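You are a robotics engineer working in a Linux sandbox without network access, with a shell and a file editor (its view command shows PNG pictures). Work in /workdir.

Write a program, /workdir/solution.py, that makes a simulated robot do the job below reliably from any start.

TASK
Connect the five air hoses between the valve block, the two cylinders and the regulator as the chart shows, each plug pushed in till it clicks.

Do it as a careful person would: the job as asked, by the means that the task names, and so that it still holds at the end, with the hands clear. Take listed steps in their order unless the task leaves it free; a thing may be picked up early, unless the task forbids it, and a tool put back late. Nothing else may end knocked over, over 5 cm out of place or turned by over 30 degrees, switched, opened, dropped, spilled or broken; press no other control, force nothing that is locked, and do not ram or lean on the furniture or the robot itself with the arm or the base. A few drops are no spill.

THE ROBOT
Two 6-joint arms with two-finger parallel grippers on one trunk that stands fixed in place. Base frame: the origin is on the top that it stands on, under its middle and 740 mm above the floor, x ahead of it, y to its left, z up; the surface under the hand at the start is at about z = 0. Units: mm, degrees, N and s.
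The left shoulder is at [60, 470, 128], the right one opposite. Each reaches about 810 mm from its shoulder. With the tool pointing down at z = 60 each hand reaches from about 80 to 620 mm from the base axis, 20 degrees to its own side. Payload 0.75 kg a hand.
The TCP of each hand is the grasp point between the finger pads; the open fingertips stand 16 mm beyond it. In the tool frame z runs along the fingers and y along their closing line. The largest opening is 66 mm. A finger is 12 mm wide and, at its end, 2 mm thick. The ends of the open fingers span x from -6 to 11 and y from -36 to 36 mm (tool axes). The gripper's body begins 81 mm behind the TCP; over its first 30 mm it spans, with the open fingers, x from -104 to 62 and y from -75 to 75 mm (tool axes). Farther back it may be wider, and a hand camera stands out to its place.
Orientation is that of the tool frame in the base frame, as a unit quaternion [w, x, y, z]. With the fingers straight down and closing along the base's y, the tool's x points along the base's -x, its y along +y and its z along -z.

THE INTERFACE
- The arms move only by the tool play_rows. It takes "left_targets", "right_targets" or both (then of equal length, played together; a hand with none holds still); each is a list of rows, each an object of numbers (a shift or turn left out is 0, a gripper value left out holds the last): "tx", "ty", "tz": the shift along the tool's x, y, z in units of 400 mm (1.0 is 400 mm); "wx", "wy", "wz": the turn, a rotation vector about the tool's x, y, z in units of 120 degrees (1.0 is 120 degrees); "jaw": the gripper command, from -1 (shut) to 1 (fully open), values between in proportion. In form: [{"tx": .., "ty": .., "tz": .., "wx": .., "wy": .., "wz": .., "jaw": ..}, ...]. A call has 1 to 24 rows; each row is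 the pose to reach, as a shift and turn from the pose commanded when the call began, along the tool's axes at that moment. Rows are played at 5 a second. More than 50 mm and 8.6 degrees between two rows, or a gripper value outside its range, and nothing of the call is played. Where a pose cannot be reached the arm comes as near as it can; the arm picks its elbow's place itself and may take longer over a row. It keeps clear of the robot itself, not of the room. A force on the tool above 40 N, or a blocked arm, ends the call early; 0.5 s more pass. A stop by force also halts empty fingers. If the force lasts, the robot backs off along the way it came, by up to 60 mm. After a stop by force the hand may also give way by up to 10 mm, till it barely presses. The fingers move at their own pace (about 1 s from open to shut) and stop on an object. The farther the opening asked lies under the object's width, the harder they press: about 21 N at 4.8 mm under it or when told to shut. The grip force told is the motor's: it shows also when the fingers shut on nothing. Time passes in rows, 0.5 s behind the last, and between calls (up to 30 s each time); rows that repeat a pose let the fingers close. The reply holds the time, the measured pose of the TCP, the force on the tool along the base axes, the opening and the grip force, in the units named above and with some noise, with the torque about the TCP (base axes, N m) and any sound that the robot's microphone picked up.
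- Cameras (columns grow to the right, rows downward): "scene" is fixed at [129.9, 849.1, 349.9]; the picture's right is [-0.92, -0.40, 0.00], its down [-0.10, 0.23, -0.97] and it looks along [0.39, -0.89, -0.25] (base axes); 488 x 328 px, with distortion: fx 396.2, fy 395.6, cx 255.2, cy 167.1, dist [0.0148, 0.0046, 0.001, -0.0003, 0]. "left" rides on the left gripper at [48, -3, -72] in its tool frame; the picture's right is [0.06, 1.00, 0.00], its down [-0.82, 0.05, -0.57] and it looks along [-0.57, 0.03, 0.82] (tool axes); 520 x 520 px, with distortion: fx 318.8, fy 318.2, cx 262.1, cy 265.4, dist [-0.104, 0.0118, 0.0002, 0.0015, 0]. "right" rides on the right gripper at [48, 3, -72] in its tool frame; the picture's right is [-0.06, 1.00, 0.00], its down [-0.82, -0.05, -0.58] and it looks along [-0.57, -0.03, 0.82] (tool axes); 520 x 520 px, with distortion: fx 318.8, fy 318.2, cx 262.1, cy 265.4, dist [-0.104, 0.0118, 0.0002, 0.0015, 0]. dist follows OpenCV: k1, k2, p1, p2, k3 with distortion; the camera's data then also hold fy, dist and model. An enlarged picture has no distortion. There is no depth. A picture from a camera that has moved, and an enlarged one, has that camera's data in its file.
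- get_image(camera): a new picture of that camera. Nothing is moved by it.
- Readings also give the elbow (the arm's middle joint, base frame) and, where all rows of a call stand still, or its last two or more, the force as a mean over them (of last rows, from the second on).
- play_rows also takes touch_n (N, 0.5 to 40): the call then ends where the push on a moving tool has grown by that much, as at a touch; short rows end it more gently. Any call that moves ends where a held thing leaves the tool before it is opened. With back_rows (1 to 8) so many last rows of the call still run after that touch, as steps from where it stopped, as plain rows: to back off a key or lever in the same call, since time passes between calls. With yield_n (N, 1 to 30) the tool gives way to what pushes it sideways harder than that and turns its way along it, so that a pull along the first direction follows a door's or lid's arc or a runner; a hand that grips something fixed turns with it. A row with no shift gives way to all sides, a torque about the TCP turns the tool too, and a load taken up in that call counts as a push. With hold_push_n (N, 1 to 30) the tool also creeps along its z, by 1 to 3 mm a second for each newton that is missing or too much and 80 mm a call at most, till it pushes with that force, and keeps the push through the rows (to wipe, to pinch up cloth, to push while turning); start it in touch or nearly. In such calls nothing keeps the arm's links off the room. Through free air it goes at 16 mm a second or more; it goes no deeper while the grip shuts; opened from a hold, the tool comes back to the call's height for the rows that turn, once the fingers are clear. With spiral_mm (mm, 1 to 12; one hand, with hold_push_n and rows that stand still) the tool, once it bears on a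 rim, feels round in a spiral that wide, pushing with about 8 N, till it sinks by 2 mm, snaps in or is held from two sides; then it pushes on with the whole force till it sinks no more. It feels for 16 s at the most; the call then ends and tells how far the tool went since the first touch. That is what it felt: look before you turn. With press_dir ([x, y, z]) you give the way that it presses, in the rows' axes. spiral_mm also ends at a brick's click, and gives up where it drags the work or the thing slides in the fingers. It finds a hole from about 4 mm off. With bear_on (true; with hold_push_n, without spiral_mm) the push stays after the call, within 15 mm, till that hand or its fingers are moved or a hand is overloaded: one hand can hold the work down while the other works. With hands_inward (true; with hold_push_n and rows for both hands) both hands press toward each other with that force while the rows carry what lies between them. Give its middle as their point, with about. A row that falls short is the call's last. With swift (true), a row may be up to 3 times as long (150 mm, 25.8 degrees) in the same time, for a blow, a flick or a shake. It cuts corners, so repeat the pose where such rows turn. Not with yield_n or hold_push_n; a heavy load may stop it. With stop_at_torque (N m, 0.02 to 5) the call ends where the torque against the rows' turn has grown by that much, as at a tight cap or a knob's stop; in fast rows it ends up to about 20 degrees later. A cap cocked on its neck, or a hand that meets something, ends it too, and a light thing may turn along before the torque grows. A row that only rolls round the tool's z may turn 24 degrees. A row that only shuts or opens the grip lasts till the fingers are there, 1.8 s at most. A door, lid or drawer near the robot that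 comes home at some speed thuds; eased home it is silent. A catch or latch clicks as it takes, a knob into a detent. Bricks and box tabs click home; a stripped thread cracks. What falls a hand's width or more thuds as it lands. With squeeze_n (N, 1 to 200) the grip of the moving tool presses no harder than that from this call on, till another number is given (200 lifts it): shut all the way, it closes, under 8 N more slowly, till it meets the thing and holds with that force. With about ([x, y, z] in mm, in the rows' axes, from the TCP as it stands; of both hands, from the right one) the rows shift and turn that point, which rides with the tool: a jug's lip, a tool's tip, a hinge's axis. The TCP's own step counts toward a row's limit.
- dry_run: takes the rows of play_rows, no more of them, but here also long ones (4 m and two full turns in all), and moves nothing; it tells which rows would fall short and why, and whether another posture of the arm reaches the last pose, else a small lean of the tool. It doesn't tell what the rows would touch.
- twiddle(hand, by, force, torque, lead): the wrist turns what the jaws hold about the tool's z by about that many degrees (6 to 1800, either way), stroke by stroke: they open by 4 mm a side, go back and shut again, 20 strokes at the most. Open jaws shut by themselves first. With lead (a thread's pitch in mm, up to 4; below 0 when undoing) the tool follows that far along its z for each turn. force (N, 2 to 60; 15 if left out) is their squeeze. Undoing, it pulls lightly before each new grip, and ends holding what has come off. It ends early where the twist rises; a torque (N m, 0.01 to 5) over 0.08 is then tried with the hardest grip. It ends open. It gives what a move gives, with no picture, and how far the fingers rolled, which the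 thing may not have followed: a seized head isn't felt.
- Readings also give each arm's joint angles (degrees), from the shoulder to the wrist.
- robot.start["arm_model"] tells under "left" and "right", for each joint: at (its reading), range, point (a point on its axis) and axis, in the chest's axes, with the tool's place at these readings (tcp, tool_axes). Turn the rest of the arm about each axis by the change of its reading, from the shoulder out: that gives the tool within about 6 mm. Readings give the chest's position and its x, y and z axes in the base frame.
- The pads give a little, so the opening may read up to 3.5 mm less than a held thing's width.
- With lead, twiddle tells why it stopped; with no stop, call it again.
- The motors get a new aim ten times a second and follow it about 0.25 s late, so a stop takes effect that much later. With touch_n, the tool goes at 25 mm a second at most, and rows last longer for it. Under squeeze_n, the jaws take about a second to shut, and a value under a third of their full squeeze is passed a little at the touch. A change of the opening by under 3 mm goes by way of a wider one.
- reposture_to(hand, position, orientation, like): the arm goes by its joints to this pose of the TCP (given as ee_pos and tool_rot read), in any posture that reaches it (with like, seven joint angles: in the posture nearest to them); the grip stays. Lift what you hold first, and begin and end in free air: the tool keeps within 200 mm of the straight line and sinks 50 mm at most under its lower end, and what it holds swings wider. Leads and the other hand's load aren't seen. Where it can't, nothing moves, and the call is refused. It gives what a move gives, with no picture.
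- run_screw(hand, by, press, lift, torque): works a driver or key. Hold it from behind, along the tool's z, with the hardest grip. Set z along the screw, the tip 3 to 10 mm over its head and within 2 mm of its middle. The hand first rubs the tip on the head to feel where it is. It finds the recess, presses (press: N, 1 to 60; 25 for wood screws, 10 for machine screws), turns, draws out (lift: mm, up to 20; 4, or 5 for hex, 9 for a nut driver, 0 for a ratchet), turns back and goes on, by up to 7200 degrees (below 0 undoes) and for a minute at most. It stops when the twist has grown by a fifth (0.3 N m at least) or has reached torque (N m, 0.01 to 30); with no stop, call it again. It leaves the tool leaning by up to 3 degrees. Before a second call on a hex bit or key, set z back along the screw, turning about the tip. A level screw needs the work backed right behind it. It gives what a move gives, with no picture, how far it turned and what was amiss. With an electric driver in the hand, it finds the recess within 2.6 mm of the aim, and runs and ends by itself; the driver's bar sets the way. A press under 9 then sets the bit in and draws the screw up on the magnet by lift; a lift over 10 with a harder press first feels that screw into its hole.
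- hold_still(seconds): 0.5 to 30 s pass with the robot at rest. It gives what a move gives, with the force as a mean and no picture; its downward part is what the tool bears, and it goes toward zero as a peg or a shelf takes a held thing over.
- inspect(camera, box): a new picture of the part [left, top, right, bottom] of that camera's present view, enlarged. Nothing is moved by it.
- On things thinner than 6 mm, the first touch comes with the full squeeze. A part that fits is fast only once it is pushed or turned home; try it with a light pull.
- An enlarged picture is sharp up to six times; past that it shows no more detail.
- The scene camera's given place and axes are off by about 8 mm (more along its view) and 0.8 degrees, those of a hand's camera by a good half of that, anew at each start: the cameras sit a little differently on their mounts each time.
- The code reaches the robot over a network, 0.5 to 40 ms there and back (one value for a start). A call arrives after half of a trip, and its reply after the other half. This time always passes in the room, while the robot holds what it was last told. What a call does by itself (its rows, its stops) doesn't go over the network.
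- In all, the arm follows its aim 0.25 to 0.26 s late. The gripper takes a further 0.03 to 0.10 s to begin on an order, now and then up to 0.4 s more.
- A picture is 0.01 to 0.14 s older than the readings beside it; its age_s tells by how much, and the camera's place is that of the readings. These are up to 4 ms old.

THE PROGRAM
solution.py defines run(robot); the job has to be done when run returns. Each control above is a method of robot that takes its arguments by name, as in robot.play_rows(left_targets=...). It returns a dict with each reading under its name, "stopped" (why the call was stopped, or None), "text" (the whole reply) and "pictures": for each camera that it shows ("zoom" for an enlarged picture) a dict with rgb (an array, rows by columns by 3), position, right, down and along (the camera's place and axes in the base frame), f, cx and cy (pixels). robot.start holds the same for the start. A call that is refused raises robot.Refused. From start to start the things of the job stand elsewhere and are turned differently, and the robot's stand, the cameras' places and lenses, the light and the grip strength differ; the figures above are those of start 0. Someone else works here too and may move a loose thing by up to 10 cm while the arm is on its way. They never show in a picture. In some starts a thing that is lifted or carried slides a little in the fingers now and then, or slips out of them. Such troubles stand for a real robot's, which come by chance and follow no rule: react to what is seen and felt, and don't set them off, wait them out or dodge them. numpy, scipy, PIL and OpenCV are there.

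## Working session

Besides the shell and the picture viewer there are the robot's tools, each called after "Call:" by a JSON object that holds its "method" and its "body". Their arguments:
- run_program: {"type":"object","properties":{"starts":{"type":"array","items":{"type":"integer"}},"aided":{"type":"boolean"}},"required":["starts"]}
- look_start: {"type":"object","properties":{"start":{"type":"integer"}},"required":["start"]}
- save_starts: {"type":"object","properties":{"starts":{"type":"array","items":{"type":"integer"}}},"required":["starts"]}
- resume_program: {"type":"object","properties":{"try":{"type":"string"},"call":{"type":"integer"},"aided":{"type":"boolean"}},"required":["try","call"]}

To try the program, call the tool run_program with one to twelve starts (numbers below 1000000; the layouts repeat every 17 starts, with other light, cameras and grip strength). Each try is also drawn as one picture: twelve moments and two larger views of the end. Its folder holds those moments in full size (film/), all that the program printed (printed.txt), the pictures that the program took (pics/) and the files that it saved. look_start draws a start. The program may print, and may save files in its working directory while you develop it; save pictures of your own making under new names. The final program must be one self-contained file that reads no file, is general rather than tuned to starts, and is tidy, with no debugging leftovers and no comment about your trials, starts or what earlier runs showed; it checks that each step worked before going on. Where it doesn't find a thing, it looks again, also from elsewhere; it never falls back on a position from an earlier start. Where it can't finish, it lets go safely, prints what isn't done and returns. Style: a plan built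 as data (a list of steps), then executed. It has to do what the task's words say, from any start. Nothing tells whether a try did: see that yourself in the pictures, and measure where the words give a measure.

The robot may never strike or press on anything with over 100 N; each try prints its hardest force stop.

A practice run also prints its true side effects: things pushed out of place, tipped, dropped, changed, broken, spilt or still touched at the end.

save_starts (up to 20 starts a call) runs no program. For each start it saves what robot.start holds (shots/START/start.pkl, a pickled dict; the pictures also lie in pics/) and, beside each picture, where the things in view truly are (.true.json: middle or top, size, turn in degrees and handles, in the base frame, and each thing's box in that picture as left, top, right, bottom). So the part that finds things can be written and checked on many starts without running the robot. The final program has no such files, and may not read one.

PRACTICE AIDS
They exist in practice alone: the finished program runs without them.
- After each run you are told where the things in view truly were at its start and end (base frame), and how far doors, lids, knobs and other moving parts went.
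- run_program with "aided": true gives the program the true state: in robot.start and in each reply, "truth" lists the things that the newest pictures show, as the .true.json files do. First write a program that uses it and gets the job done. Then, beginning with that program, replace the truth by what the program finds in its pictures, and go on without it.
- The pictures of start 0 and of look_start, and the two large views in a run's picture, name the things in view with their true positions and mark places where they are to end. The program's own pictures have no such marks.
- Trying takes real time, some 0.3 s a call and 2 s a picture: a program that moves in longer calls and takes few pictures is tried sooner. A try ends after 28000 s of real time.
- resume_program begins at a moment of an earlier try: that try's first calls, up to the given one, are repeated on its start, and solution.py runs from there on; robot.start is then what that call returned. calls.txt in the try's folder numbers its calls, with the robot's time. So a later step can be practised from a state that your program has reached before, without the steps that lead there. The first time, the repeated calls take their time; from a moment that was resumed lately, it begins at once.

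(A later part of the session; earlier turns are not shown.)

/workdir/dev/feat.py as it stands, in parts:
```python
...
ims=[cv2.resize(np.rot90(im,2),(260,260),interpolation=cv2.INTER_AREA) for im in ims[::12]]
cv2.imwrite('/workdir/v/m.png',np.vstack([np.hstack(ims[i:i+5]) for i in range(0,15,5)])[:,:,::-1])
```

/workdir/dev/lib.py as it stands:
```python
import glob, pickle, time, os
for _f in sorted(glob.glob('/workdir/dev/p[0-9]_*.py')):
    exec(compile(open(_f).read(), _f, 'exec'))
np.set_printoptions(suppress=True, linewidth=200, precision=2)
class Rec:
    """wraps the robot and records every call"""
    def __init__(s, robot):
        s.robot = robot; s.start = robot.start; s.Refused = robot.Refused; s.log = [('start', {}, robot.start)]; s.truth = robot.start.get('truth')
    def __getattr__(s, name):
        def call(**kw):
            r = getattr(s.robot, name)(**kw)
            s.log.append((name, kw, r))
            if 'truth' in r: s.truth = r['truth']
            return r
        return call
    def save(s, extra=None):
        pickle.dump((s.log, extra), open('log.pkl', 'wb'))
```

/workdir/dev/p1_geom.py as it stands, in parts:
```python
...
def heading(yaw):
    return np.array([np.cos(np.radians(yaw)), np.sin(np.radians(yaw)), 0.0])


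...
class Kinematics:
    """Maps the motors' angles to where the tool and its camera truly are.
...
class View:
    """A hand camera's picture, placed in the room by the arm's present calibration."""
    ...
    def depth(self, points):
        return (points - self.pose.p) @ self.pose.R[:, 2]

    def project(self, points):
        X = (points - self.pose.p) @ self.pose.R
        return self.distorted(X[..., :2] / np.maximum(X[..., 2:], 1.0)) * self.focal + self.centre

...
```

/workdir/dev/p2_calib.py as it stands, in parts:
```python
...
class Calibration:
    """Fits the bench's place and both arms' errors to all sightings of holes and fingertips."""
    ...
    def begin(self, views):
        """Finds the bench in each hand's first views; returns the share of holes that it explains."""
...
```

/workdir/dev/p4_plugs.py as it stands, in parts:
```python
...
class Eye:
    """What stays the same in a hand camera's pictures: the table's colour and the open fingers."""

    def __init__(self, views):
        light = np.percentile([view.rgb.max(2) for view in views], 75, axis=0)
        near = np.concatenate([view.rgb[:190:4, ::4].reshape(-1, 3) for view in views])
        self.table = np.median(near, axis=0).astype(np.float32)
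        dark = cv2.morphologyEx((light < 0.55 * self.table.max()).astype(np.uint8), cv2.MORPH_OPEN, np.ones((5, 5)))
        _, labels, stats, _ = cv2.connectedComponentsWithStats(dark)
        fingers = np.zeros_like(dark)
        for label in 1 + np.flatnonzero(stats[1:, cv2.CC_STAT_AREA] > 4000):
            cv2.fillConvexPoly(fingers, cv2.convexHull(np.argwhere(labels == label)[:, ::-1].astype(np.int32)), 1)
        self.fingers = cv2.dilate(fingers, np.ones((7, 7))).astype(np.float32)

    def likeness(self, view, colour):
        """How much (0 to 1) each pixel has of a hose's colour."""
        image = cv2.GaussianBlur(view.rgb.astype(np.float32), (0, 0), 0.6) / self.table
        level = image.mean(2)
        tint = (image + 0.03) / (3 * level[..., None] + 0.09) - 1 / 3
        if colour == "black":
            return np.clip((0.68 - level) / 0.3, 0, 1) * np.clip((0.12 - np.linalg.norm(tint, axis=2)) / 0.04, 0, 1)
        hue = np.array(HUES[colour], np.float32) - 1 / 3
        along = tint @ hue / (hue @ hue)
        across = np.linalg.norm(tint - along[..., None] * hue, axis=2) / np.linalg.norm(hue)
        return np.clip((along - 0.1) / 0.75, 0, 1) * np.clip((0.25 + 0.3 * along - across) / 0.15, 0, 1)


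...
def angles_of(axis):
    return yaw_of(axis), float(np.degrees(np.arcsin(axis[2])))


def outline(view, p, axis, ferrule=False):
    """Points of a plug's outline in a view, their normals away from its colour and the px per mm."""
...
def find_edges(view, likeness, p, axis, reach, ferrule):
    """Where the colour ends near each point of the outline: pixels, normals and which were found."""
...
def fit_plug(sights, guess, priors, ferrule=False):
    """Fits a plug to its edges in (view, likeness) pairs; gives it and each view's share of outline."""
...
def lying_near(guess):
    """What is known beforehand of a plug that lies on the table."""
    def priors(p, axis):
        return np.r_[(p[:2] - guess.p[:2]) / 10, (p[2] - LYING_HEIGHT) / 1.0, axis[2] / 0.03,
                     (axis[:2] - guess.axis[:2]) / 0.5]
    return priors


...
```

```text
BAD 0 right 28 black [482.3 -37.5   6.8] [-0.26 -3.47 -1.7   0.47 -0.04] 0.84375 207
MISS 0 right 28 black [484.0, 50.0, 8.0] 215
MISS 0 right 28 black [484.0, -34.0, 9.0] 207
BAD 0 right 29 red [487.32 339.54   8.36] [ 5.21 -1.9  -0.14 -3.85  1.  ] 0.75 328
MISS 0 right 29 red [485.0, 343.0, 9.0] 327
MISS 0 right 29 black [484.0, 50.0, 8.0] 214
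MISS 0 right 29 black [484.0, -34.0, 9.0] 182
MISS 0 right 32 blue [369.0, -264.0, 9.0] 196
105 mean [-1.17 -1.55 -0.68 -0.66 -1.23] sd [0.91 1.04 1.35 2.01 3.34] time/view 1.4120698501082027
share 0.9166666666666666 [506.64  44.13  -0.1 ]
[122. 136. 144.] 0.25088018
BAD 1 left 0 yellow [389.63 146.85   7.48] [ 0.03 -1.02 -1.02  7.48  7.42] 0.8125 235
BAD 1 left 0 yellow [396.78  63.2    7.74] [ 0.22 -0.69 -0.76  8.82  5.54] 0.875 260
MISS 1 left 0 yellow [391.0, 148.0, 9.0] 235
MISS 1 left 0 yellow [398.0, 64.0, 9.0] 260
BAD 1 left 0 black [446.63  -8.33   9.49] [-2.87  4.67  0.99 18.27  3.49] 0.53125 312
MISS 1 left 0 black [451.0, -13.0, 9.0] 316
BAD 1 left 2 red [476.59 341.82   5.35] [ 0.86  0.66 -3.15  1.29 -2.58] 0.84375 177
BAD 1 left 2 red [450.38 260.51   5.25] [ 1.06 -0.66 -3.25 -0.15 -2.84] 0.875 189
MISS 1 left 2 red [477.0, 341.0, 9.0] 175
MISS 1 left 2 red [451.0, 261.0, 9.0] 186
MISS 1 left 2 black [451.0, -13.0, 9.0] 282
BAD 1 left 6 yellow [397.36  62.26   6.55] [ 0.71 -1.68 -1.95  6.25  5.88] 0.6875 147
BAD 1 left 7 red [450.74 261.96   5.18] [ 0.96  0.83 -3.32 -0.77  1.32] 0.84375 150
BAD 1 left 7 red [476.74 342.41   6.4 ] [ 0.82  1.27 -2.1  -6.68  6.75] 0.78125 186
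MISS 1 left 7 red [477.0, 341.0, 9.0] 185
MISS 1 left 7 red [451.0, 261.0, 9.0] 149
BAD 1 left 9 yellow [396.84  62.9    7.65] [ 0.25 -0.99 -0.85  6.56  6.17] 0.71875 140
MISS 1 left 9 yellow [398.0, 64.0, 9.0] 141
BAD 1 left 9 black [441.85 -10.47  14.21] [-7.65  2.53  5.71 81.2  -3.03] 0.53125 190
BAD 1 left 10 red [477.48 342.3    6.48] [  1.56   1.38  -2.02 -13.16   8.67] 0.875 315
MISS 1 left 10 red [477.0, 341.0, 9.0] 312
MISS 1 left 11 black [451.0, -13.0, 9.0] 219
BAD 1 left 12 black [448.7  -92.61   7.97] [-1.8   4.39 -0.53 -0.44 -1.87] 0.59375 257
MISS 1 left 12 black [451.0, -13.0, 9.0] 241
BAD 1 left 13 black [443.5   -7.38  10.68] [ -6.     5.62   2.18 -10.51  -1.47] 0.5625 274
BAD 1 left 13 black [306.36 -76.92  15.48] [-144.14   20.08    6.98   72.83   -4.83] 0.65625 189
MISS 1 left 13 black [451.0, -13.0, 9.0] 283
BAD 1 left 13 blue [ 446.63 -290.69    7.44] [  2.58  -3.59  -1.06 145.92   7.54] 0.84375 392
< truncated lines 225-433 >
...71   7.81] [-2.46  6.22 -0.69 -4.   -4.34] 0.875 157
MISS 2 left 24 yellow [382.0, 8.0, 9.0] 158
MISS 2 left 24 yellow [380.0, -79.0, 9.0] 160
BAD 2 left 25 yellow [375.22 -72.66   7.38] [-3.39  6.26 -1.12 -0.03  0.18] 0.625 143
BAD 2 left 25 yellow [376.52  14.76   7.4 ] [-4.1   6.66 -1.1   2.41  5.09] 0.9375 127
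MISS 2 left 25 yellow [382.0, 8.0, 9.0] 131
BAD 2 left 26 yellow [375.39  15.44   9.33] [-5.24  7.32  0.83  0.17 -2.55] 0.78125 103
BAD 2 left 26 yellow [374.29 -70.52   9.7 ] [-4.36  8.38  1.2  -3.35 -2.9 ] 0.65625 108
MISS 2 left 26 yellow [382.0, 8.0, 9.0] 109
BAD 2 left 26 black [ 419.11 -134.91   13.48] [-57.42   2.23   4.98 -94.87   4.55] 0.65625 144
MISS 2 left 26 black [478.0, -132.0, 8.0] 193
BAD 2 left 27 red [445.62 178.49   6.12] [-6.42 10.49 -2.38  8.77 -5.35] 0.875 214
MISS 2 left 27 red [452.0, 167.0, 9.0] 216
BAD 2 left 27 black [ 475.08 -124.43    7.85] [ -0.75   7.79  -0.65 177.7    3.17] 0.53125 162
BAD 2 left 27 black [448.77 -39.83  11.26] [-6.34  9.51  2.76  1.42  1.96] 0.8125 159
MISS 2 left 27 black [458.0, -48.0, 8.0] 166
MISS 2 left 27 black [478.0, -132.0, 8.0] 162
BAD 2 left 28 yellow [376.85  15.29   7.49] [-3.78  7.2  -1.01  1.22 -4.58] 0.875 180
BAD 2 left 28 yellow [375.52 -71.94   8.21] [-3.1   6.98 -0.29 -0.72 -3.51] 0.8125 163
MISS 2 left 28 yellow [382.0, 8.0, 9.0] 182
BAD 2 left 28 green [ 427.86 -175.84    7.07] [ 1.89  6.25 -1.43  9.31  6.93] 0.8125 189
BAD 2 left 28 black [ 475.09 -124.02    8.22] [-0.7   8.2  -0.28 -0.48 -2.14] 0.59375 235
BAD 2 left 28 black [451.43 -39.99  10.15] [-3.74  8.94  1.65  0.32 -1.06] 0.8125 229
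MISS 2 left 28 black [458.0, -48.0, 8.0] 234
MISS 2 left 28 black [478.0, -132.0, 8.0] 236
BAD 2 left 29 yellow [376.01 -72.35   6.32] [-2.6   6.58 -2.18 -0.28 -1.95] 0.875 172
BAD 2 left 29 yellow [376.58  15.34   6.91] [-4.05  7.25 -1.59  1.18 -3.84] 0.875 175
MISS 2 left 29 yellow [382.0, 8.0, 9.0] 177
MISS 2 left 29 yellow [380.0, -79.0, 9.0] 173
BAD 2 left 29 green [ 427.23 -175.58    6.9 ] [ 1.34  6.65 -1.6  10.91  8.49] 0.84375 205
MISS 2 left 29 green [429.0, -182.0, 9.0] 205
BAD 2 left 29 black [450.7  -40.33  10.06] [-4.51  8.71  1.56  1.43 -0.92] 0.78125 226
MISS 2 left 29 black [458.0, -48.0, 8.0] 233
MISS 2 left 29 black [478.0, -132.0, 8.0] 244
BAD 2 left 30 red [456.28 258.45   6.84] [-7.32  7.3  -1.66  0.24 -3.78] 0.875 242
MISS 2 left 30 red [464.0, 250.0, 9.0] 243
MISS 2 left 31 red [464.0, 250.0, 9.0] 243
MISS 2 left 32 red [464.0, 250.0, 9.0] 244
MISS 2 left 33 red [464.0, 250.0, 9.0] 244
[161. 161. 152.] 0.23046228
BAD 2 right 0 yellow [378.02 -67.74  12.22] [ -0.68  11.22   3.72 -80.29  -2.38] 0.71875 241
BAD 2 right 0 green [ 449.92 -254.4     6.73] [ 3.74  9.34 -1.77  3.11 -2.78] 0.875 246
MISS 2 right 0 green [450.0, -264.0, 9.0] 242
BAD 2 right 0 blue [ 426.26 -345.6     6.87] [ 4.75  6.77 -1.63  0.61 -4.03] 0.875 201
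MISS 2 right 0 blue [425.0, -353.0, 9.0] 197
BAD 2 right 1 blue [ 425.92 -346.04    5.4 ] [ 4.3   6.44 -3.1   0.63 -2.84] 0.875 153
MISS 2 right 1 blue [425.0, -353.0, 9.0] 149
MISS 2 right 1 blue [448.0, -434.0, 9.0] 156
BAD 2 right 2 yellow [376.28  16.97   7.74] [-4.38  8.87 -0.76  0.62 -0.38] 0.75 271
BAD 2 right 2 yellow [375.43 -73.21  10.24] [-3.17  5.71  1.74  4.8  -2.58] 0.84375 227
MISS 2 right 2 yellow [382.0, 8.0, 9.0] 269
MISS 2 right 2 yellow [380.0, -79.0, 9.0] 227
BAD 2 right 2 green [ 426.26 -173.19    6.59] [ 0.97  9.21 -1.91 -3.83  6.53] 0.90625 206
BAD 2 right 2 green [ 448.99 -254.72    5.98] [ 2.76  9.25 -2.52 -0.13  8.89] 0.78125 179
MISS 2 right 2 green [429.0, -182.0, 9.0] 202
MISS 2 right 2 green [450.0, -264.0, 9.0] 173
MISS 2 right 2 black [478.0, -132.0, 8.0] 249
BAD 2 right 2 blue [ 424.1  -345.83    8.52] [ 2.61  7.15  0.02  0.59 -0.89] 0.5625 122
BAD 2 right 3 green [ 427.79 -172.55    6.26] [ 2.61  9.46 -2.24  3.59 -2.57] 0.875 204
BAD 2 right 3 green [ 450.22 -254.92    6.38] [ 3.91  8.76 -2.12  1.51 -3.08] 0.875 188
MISS 2 right 3 green [429.0, -182.0, 9.0] 199
MISS 2 right 3 green [450.0, -264.0, 9.0] 183
MISS 2 right 3 black [478.0, -132.0, 8.0] 249
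BAD 2 right 4 green [ 450.37 -255.63    6.79] [ 3.88  8.03 -1.71  0.55 -2.61] 0.875 166
MISS 2 right 4 green [450.0, -264.0, 9.0] 165
BAD 2 right 5 green [ 426.72 -173.05    5.08] [ 1.45  9.24 -3.42  1.94 -1.53] 0.8125 159
BAD 2 right 5 green [ 449.41 -255.8     5.04] [ 2.91  8.1  -3.46  1.02 -1.32] 0.84375 168
MISS 2 right 5 green [429.0, -182.0, 9.0] 157
MISS 2 right 5 green [450.0, -264.0, 9.0] 165
BAD 2 right 5 black [452.87 -48.16   8.6 ] [ -3.6    0.65   0.1  -13.79   7.74] 0.625 186
MISS 2 right 5 black [458.0, -48.0, 8.0] 190
MISS 2 right 5 black [478.0, -132.0, 8.0] 197
BAD 2 right 6 green [ 427.91 -173.92    6.68] [ 2.4   8.11 -1.82  1.71 -2.13] 0.875 93
BAD 2 right 6 green [ 450.   -256.7     7.05] [ 3.27  7.09 -1.45 -2.35 -3.82] 0.875 145
MISS 2 right 6 green [429.0, -182.0, 9.0] 96
MISS 2 right 6 green [450.0, -264.0, 9.0] 147
BAD 2 right 7 green [ 450.12 -256.42    6.19] [ 3.45  7.32 -2.31 -1.   -3.62] 0.875 172
MISS 2 right 7 green [450.0, -264.0, 9.0] 170
BAD 2 right 8 green [ 426.79 -173.67    4.67] [ 1.37  8.62 -3.83  1.11  0.28] 0.8125 112
MISS 2 right 8 green [429.0, -182.0, 9.0] 110
BAD 2 right 9 green [ 427.28 -174.62    6.32] [ 1.61  7.58 -2.18  0.67 -4.35] 0.875 194
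BAD 2 right 9 green [ 449.94 -256.76    5.89] [ 3.19  7.04 -2.61 -2.29 -4.8 ] 0.875 228
MISS 2 right 9 green [429.0, -182.0, 9.0] 196
MISS 2 right 9 green [450.0, -264.0, 9.0] 227
MISS 2 right 9 black [458.0, -48.0, 8.0] 199
MISS 2 right 9 black [478.0, -132.0, 8.0] 231
BAD 2 right 9 blue [ 426.2  -348.02    5.92] [ 4.02  4.46 -2.58  5.81  3.83] 0.875 222
MISS 2 right 9 blue [425.0, -353.0, 9.0] 220
MISS 2 right 10 yellow [380.0, -79.0, 9.0] 160
BAD 2 right 10 green [ 427.65 -174.54    6.4 ] [ 2.    7.56 -2.1   0.91 -4.41] 0.875 195
MISS 2 right 10 green [429.0, -182.0, 9.0] 194
BAD 2 right 10 black [ 470.81 -125.22   10.19] [-5.07  7.38  1.69  0.18  3.13] 0.53125 231
MISS 2 right 10 black [478.0, -132.0, 8.0] 238
BAD 2 right 11 green [ 428.36 -174.69    6.55] [ 2.64  7.25 -1.95  0.45 -3.1 ] 0.875 173
MISS 2 right 11 green [429.0, -182.0, 9.0] 170
MISS 2 right 11 black [458.0, -48.0, 8.0] 210
MISS 2 right 11 black [478.0, -132.0, 8.0] 209
BAD 2 right 12 green [ 427.66 -174.82    6.32] [ 1.93  7.3  -2.18  0.14 -4.19] 0.875 183
MISS 2 right 12 green [429.0, -182.0, 9.0] 180
BAD 2 right 12 black [ 469.75 -125.24   10.48] [-6.13  7.45  1.98  1.14  3.39] 0.5625 212
MISS 2 right 12 black [458.0, -48.0, 8.0] 221
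MISS 2 right 12 black [478.0, -132.0, 8.0] 217
BAD 2 right 13 green [ 448.42 -257.18    6.42] [ 1.62  7.   -2.08  2.12  1.12] 0.875 197
BAD 2 right 13 green [ 426.07 -175.35    6.48] [ 0.27  7.16 -2.02  1.75  1.09] 0.75 160
MISS 2 right 13 green [429.0, -182.0, 9.0] 162
MISS 2 right 13 green [450.0, -264.0, 9.0] 199
MISS 2 right 13 black [478.0, -132.0, 8.0] 188
BAD 2 right 14 yellow [373.49 -72.42  10.46] [-5.13  6.46  1.96  3.17 -6.28] 0.625 153
BAD 2 right 14 yellow [376.74  17.14   6.78] [-3.91  9.05 -1.72  6.41 -4.34] 0.875 170
MISS 2 right 14 yellow [382.0, 8.0, 9.0] 172
MISS 2 right 14 yellow [380.0, -79.0, 9.0] 159
BAD 2 right 14 green [ 428.15 -174.89    6.32] [ 2.39  7.11 -2.18 -1.3  -4.12] 0.84375 188
BAD 2 right 14 black [455.97 -44.28   7.47] [   0.07    3.99   -1.03 -152.54    4.96] 0.625 228
BAD 2 right 14 black [ 469.02 -125.45   10.38] [-6.87  7.31  1.88  7.1   1.84] 0.625 226
MISS 2 right 14 black [458.0, -48.0, 8.0] 229
MISS 2 right 14 black [478.0, -132.0, 8.0] 234
BAD 2 right 15 yellow [374.69 -71.44   8.83] [-3.94  7.47  0.33 -0.74 -0.52] 0.65625 180
MISS 2 right 15 yellow [380.0, -79.0, 9.0] 181
BAD 2 right 15 black [ 472.76 -126.15    9.64] [-3.21  6.28  1.14 11.23 -0.98] 0.53125 218
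MISS 2 right 15 black [458.0, -48.0, 8.0] 231
MISS 2 right 15 black [478.0, -132.0, 8.0] 221
BAD 2 right 16 yellow [374.34 -71.72   9.33] [-4.29  7.18  0.83  1.72 -3.69] 0.59375 167
MISS 2 right 16 yellow [380.0, -79.0, 9.0] 168
BAD 2 right 16 black [ 469.16 -125.04   11.18] [-6.7   7.7   2.68  5.88  1.34] 0.59375 203
MISS 2 right 16 black [458.0, -48.0, 8.0] 221
MISS 2 right 16 black [478.0, -132.0, 8.0] 208
BAD 2 right 17 yellow [374.53 -71.85   9.22] [-4.09  7.05  0.72  2.49 -6.16] 0.78125 142
MISS 2 right 17 yellow [380.0, -79.0, 9.0] 146
BAD 2 right 17 black [ 474.25 -124.34    7.68] [-1.57  7.95 -0.82  0.93  0.37] 0.8125 208
BAD 2 right 17 black [445.9  -43.13  10.84] [-9.69  6.71  2.34  0.76  5.15] 0.59375 193
MISS 2 right 17 black [458.0, -48.0, 8.0] 203
MISS 2 right 17 black [478.0, -132.0, 8.0] 209
BAD 2 right 18 yellow [376.78  15.7    6.99] [-3.85  7.61 -1.51  6.35 -4.24] 0.5625 129
BAD 2 right 18 yellow [375.39 -71.75   8.26] [-3.23  7.17 -0.24  1.49 -5.36] 0.875 135
MISS 2 right 18 yellow [382.0, 8.0, 9.0] 134
MISS 2 right 18 yellow [380.0, -79.0, 9.0] 140
BAD 2 right 18 green [ 428.3  -175.97    6.42] [ 2.28  6.02 -2.08 -2.9  -4.31] 0.875 194
BAD 2 right 18 green [ 450.59 -257.92    6.54] [ 3.54  5.76 -1.96 -6.12 -4.17] 0.6875 221
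MISS 2 right 18 green [429.0, -182.0, 9.0] 194
BAD 2 right 18 black [ 473.37 -124.15    7.98] [-2.43  8.22 -0.52  1.25  1.07] 0.84375 230
MISS 2 right 18 black [458.0, -48.0, 8.0] 209
MISS 2 right 18 black [478.0, -132.0, 8.0] 235
BAD 2 right 19 red [443.92 178.01   6.73] [-8.03  9.78 -1.77 -0.09  0.06] 0.8125 211
MISS 2 right 19 red [452.0, 167.0, 9.0] 214
BAD 2 right 19 black [ 474.92 -124.12    7.75] [-0.88  8.12 -0.75 -0.37 -2.89] 0.84375 164
MISS 2 right 19 black [458.0, -48.0, 8.0] 168
MISS 2 right 19 black [478.0, -132.0, 8.0] 164
BAD 2 right 20 yellow [374.78 -72.43   7.47] [-3.83  6.47 -1.03  6.96 -0.64] 0.59375 103
BAD 2 right 20 yellow [375.18  14.44   9.01] [-5.43  6.32  0.51 -0.49  1.36] 0.78125 140
MISS 2 right 20 yellow [382.0, 8.0, 9.0] 142
MISS 2 right 20 black [458.0, -48.0, 8.0] 173
BAD 2 right 21 yellow [375.78 -71.66   7.58] [-2.85  7.26 -0.92  0.38 -5.6 ] 0.875 149
BAD 2 right 21 yellow [376.36  15.54   7.72] [-4.27  7.44 -0.78  5.15 -6.26] 0.75 158
MISS 2 right 21 yellow [382.0, 8.0, 9.0] 161
MISS 2 right 21 yellow [380.0, -79.0, 9.0] 151
BAD 2 right 21 black [ 475.88 -124.38    6.76] [ 0.06  7.77 -1.74 -0.74 -2.5 ] 0.875 224
BAD 2 right 21 black [449.6  -41.91   9.93] [-5.85  7.33  1.43  7.89  0.4 ] 0.5625 209
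MISS 2 right 21 black [458.0, -48.0, 8.0] 216
MISS 2 right 21 black [478.0, -132.0, 8.0] 224
BAD 2 right 22 yellow [376.39  15.48   7.68] [-4.24  7.38 -0.82  2.44 -3.77] 0.78125 164
BAD 2 right 22 yellow [375.71 -71.9    7.81] [-2.91  7.02 -0.69 -0.   -5.32] 0.875 157
MISS 2 right 22 yellow [382.0, 8.0, 9.0] 168
MISS 2 right 22 yellow [380.0, -79.0, 9.0] 159
BAD 2 right 22 red [446.53 179.86   5.86] [-5.7  11.97 -2.64  8.33 -4.  ] 0.875 236
MISS 2 right 22 red [452.0, 167.0, 9.0] 238
BAD 2 right 22 black [ 476.19 -124.85    6.41] [ 0.32  7.28 -2.09 -0.65 -1.69] 0.90625 237
BAD 2 right 22 black [449.21 -41.4    9.65] [-6.15  7.89  1.15  3.31  3.13] 0.75 219
MISS 2 right 22 black [458.0, -48.0, 8.0] 227
MISS 2 right 22 black [478.0, -132.0, 8.0] 237
BAD 2 right 23 yellow [375.69 -72.05   7.99] [-2.93  6.87 -0.51 -0.41 -4.67] 0.875 165
BAD 2 right 23 yellow [375.96  15.04   8.71] [-4.67  6.93  0.21  3.28 -5.75] 0.84375 168
MISS 2 right 23 yellow [382.0, 8.0, 9.0] 173
MISS 2 right 23 yellow [380.0, -79.0, 9.0] 168
BAD 2 right 23 red [444.3  176.98   7.73] [-7.52  8.81 -0.77  5.4  -3.52] 0.65625 237
MISS 2 right 23 red [452.0, 167.0, 9.0] 244
BAD 2 right 23 green [ 428.57 -176.91    6.24] [ 2.31  5.04 -2.26 -4.6  -4.5 ] 0.875 210
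MISS 2 right 23 green [429.0, -182.0, 9.0] 209
BAD 2 right 23 black [ 476.91 -122.12    6.92] [  1.27   9.94  -1.58 -16.33  -4.4 ] 0.78125 257
BAD 2 right 23 black [451.36 -40.83   8.53] [-3.93  8.12  0.03  2.37  1.78] 0.78125 235
MISS 2 right 23 black [458.0, -48.0, 8.0] 241
BAD 2 right 24 yellow [376.33  15.28   8.41] [-4.3   7.18 -0.09  3.3  -3.61] 0.71875 146
BAD 2 right 24 yellow [376.22 -72.04   7.93] [-2.41  6.9  -0.57 -0.58 -3.76] 0.78125 140
MISS 2 right 24 yellow [382.0, 8.0, 9.0] 151
BAD 2 right 24 red [444.29 177.1    8.07] [-7.54  8.93 -0.43  8.72 -4.39] 0.65625 220
BAD 2 right 24 black [456.35 -40.48   6.33] [ 1.04  7.69 -2.17  0.05 -0.61] 0.875 217
MISS 2 right 24 black [458.0, -48.0, 8.0] 217
BAD 2 right 25 red [444.93 177.53   6.78] [-6.97  9.44 -1.72 -6.26  5.38] 0.875 220
MISS 2 right 25 red [452.0, 167.0, 9.0] 222
BAD 2 right 25 black [450.99 -40.48  11.3 ] [-4.25  8.52  2.8   1.37 -0.93] 0.625 171
MISS 2 right 25 black [458.0, -48.0, 8.0] 177
MISS 2 right 25 black [478.0, -132.0, 8.0] 174
BAD 2 right 26 yellow [375.52 -72.1    7.5 ] [-3.09  6.82 -1.    2.44  6.67] 0.84375 169
BAD 2 right 26 yellow [376.2   15.3    7.64] [-4.43  7.2  -0.86 -0.67  5.4 ] 0.8125 191
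MISS 2 right 26 yellow [382.0, 8.0, 9.0] 192
MISS 2 right 26 yellow [380.0, -79.0, 9.0] 168
BAD 2 right 26 black [453.7  -40.59   6.73] [-1.59  7.99 -1.77  0.01 -3.3 ] 0.6875 221
BAD 2 right 28 yellow [376.57  15.16   7.84] [-4.06  7.06 -0.66  1.56 -5.19] 0.875 146
MISS 2 right 28 yellow [382.0, 8.0, 9.0] 148
BAD 2 right 28 black [ 464.17 -116.97   13.4 ] [-10.97  16.18   4.9   -6.19  -0.94] 0.53125 181
BAD 2 right 28 black [454.61 -40.65   7.15] [-0.7   7.79 -1.35 -1.2  -2.64] 0.875 189
MISS 2 right 28 black [458.0, -48.0, 8.0] 190
MISS 2 right 28 black [478.0, -132.0, 8.0] 192
BAD 2 right 29 red [444.64 177.52   6.67] [-7.25  9.39 -1.83 -4.72  4.12] 0.9375 226
BAD 2 right 29 red [455.07 261.73   6.51] [-8.97 10.37 -1.99 -0.92  0.7 ] 0.75 269
MISS 2 right 29 red [464.0, 250.0, 9.0] 269
MISS 2 right 29 red [452.0, 167.0, 9.0] 226
BAD 2 right 29 black [454.36 -40.5    5.81] [-0.92  7.98 -2.69  0.09 -1.73] 0.71875 145
BAD 2 right 30 green [ 449.62 -255.36    6.64] [ 3.22  8.47 -1.86  1.19 -4.11] 0.875 235
MISS 2 right 30 green [450.0, -264.0, 9.0] 234
BAD 2 right 30 blue [ 426.38 -346.71    5.84] [ 4.56  5.66 -2.66 -1.1  -3.86] 0.875 224
MISS 2 right 30 blue [425.0, -353.0, 9.0] 220
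BAD 2 right 31 green [ 449.55 -255.35    6.67] [ 3.16  8.5  -1.83  1.17 -4.08] 0.875 235
MISS 2 right 31 green [450.0, -264.0, 9.0] 234
BAD 2 right 31 blue [ 424.34 -346.19    7.85] [ 2.74  6.73 -0.65  0.84 -1.03] 0.53125 221
MISS 2 right 31 blue [425.0, -353.0, 9.0] 220
MISS 2 right 32 green [450.0, -264.0, 9.0] 234
MISS 2 right 32 blue [425.0, -353.0, 9.0] 220
MISS 2 right 33 green [450.0, -264.0, 9.0] 234
MISS 2 right 33 blue [425.0, -353.0, 9.0] 220
0 mean nan sd nan time/view 0.9964917898178101/workdir/dev/t1.py:27: RuntimeWarning: Mean of empty slice.
  errs=np.array(errs); print(len(errs),'mean',errs.mean(0),'sd',errs.std(0),'time/view',(time.time()-t0)/n)
  ret = ret.dtype.type(ret / rcount)
  ret = _var(a, axis=axis, dtype=dtype, out=out, ddof=ddof,
  arrmean = um.true_divide(arrmean, div, out=arrmean,
  ret = ret.dtype.type(ret / rcount)
```

```bash
cd /workdir; cat > dev/prep004.py <<'E'
import sys; sys.path.insert(0,'/workdir/dev')
from lib import *
out={}
for s in (0,1,2):
    log=pickle.load(open(f'runs/004_start{s}/log.pkl','rb'))
    st=log[0]['r']; kin={k:Kinematics(st,k) for k in SIDES}
    views={k:[View(e['r']['pictures'][k],kin[k]) for e in log if e['kind']=='pic' and e['cam']==k] for k in SIDES}
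    cal=Calibration(kin); cal.begin(views); out[s]=({k:kin[k].error for k in kin},cal.bench)
pickle.dump(out,open('dev/cal004.pkl','wb'))
E
python3 dev/prep004.py
cat > dev/viz.py <<'E'
from lib import *
def load004(s):
    log=pickle.load(open(f'/workdir/runs/004_start{s}/log.pkl','rb')); err,bench=pickle.load(open('/workdir/dev/cal004.pkl','rb'))[s]
    st=log[0]['r']; kin={k:Kinematics(st,k) for k in SIDES}
    for k in kin: kin[k].error=err[k]
    views={k:[View(e['r']['pictures'][k],kin[k]) for e in log if e['kind']=='pic' and e['cam']==k] for k in SIDES}
    return st,views,bench
def crop(view,like,plug,half=32,S=260,ferrule=False,label=''):
    c=view.project(plug.p); r=half*view.focal[0]/view.depth(plug.p); k=S/(2*r)
    M=np.array([[-k,0,S/2+k*c[0]],[0,-k,S/2+k*c[1]]])
    a=cv2.warpAffine(view.rgb[...,::-1],M,(S,S),flags=cv2.INTER_CUBIC); b=cv2.cvtColor(cv2.warpAffine((like*255).astype(np.uint8),M,(S,S)),cv2.COLOR_GRAY2BGR)
    px,_,_=outline(view,plug.p,plug.axis,ferrule); e,_,f=find_edges(view,like,plug.p,plug.axis,1.5,ferrule)
    for im in (a,b):
        for p in px: cv2.circle(im,tuple(np.round((M@[*p,1])*16).astype(int).tolist()),20,(255,0,255),-1,cv2.LINE_AA,4)
    for p in e[f]: cv2.circle(b,tuple(np.round((M@[*p,1])*16).astype(int).tolist()),20,(0,200,0),-1,cv2.LINE_AA,4)
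    cv2.putText(a,label,(2,12),0,0.42,(255,255,0),1)
    return np.vstack([a,b])
def grid(ims,cols,name='/workdir/v/m.png'):
    ims=list(ims)
    while len(ims)%cols: ims.append(np.zeros_like(ims[0]))
    cv2.imwrite(name,np.vstack([np.hstack(ims[i:i+cols]) for i in range(0,len(ims),cols)]))
E
cat > dev/t2.py <<'E'
import sys; sys.path.insert(0,'/workdir/dev')
from viz import *
st,views,bench=load004(0); T=[t for t in st['truth'] if 'plug' in t['name']]
ims=[]
for k,vi,col,y in [('left',9,'red',270),('left',7,'red',270),('left',2,'yellow',138),('right',23,'green',-122),('right',11,'blue',-264),('right',8,'blue',-264),('left',17,'black',50),('left',19,'black',50),('right',13,'black',-34),('right',29,'black',-34),('left',20,'black',-34),('right',11,'black',-34)]:
    v=views[k][vi]; eye=Eye(views[k]); like=eye.likeness(v,col)*(1-eye.fingers)
    t=min([t for t in T if t['name'].startswith(col)],key=lambda t:abs(t['centre'][1]-y)); d=heading(t['yaw']+90)
    g=Plug(col,np.array(t['centre'])-1.5*d+[0,-3,-.5],d); p,sh=fit_plug([(v,like)],g,lying_near(g))
    ims.append(crop(v,like,p,label=f'{k}{vi} z{p.p[2]:.1f} pit{angles_of(p.axis)[1]:.1f} {sh[0]:.2f}'))
grid(ims,6)
E
python3 dev/t2.py
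```

```text
(no output)
```

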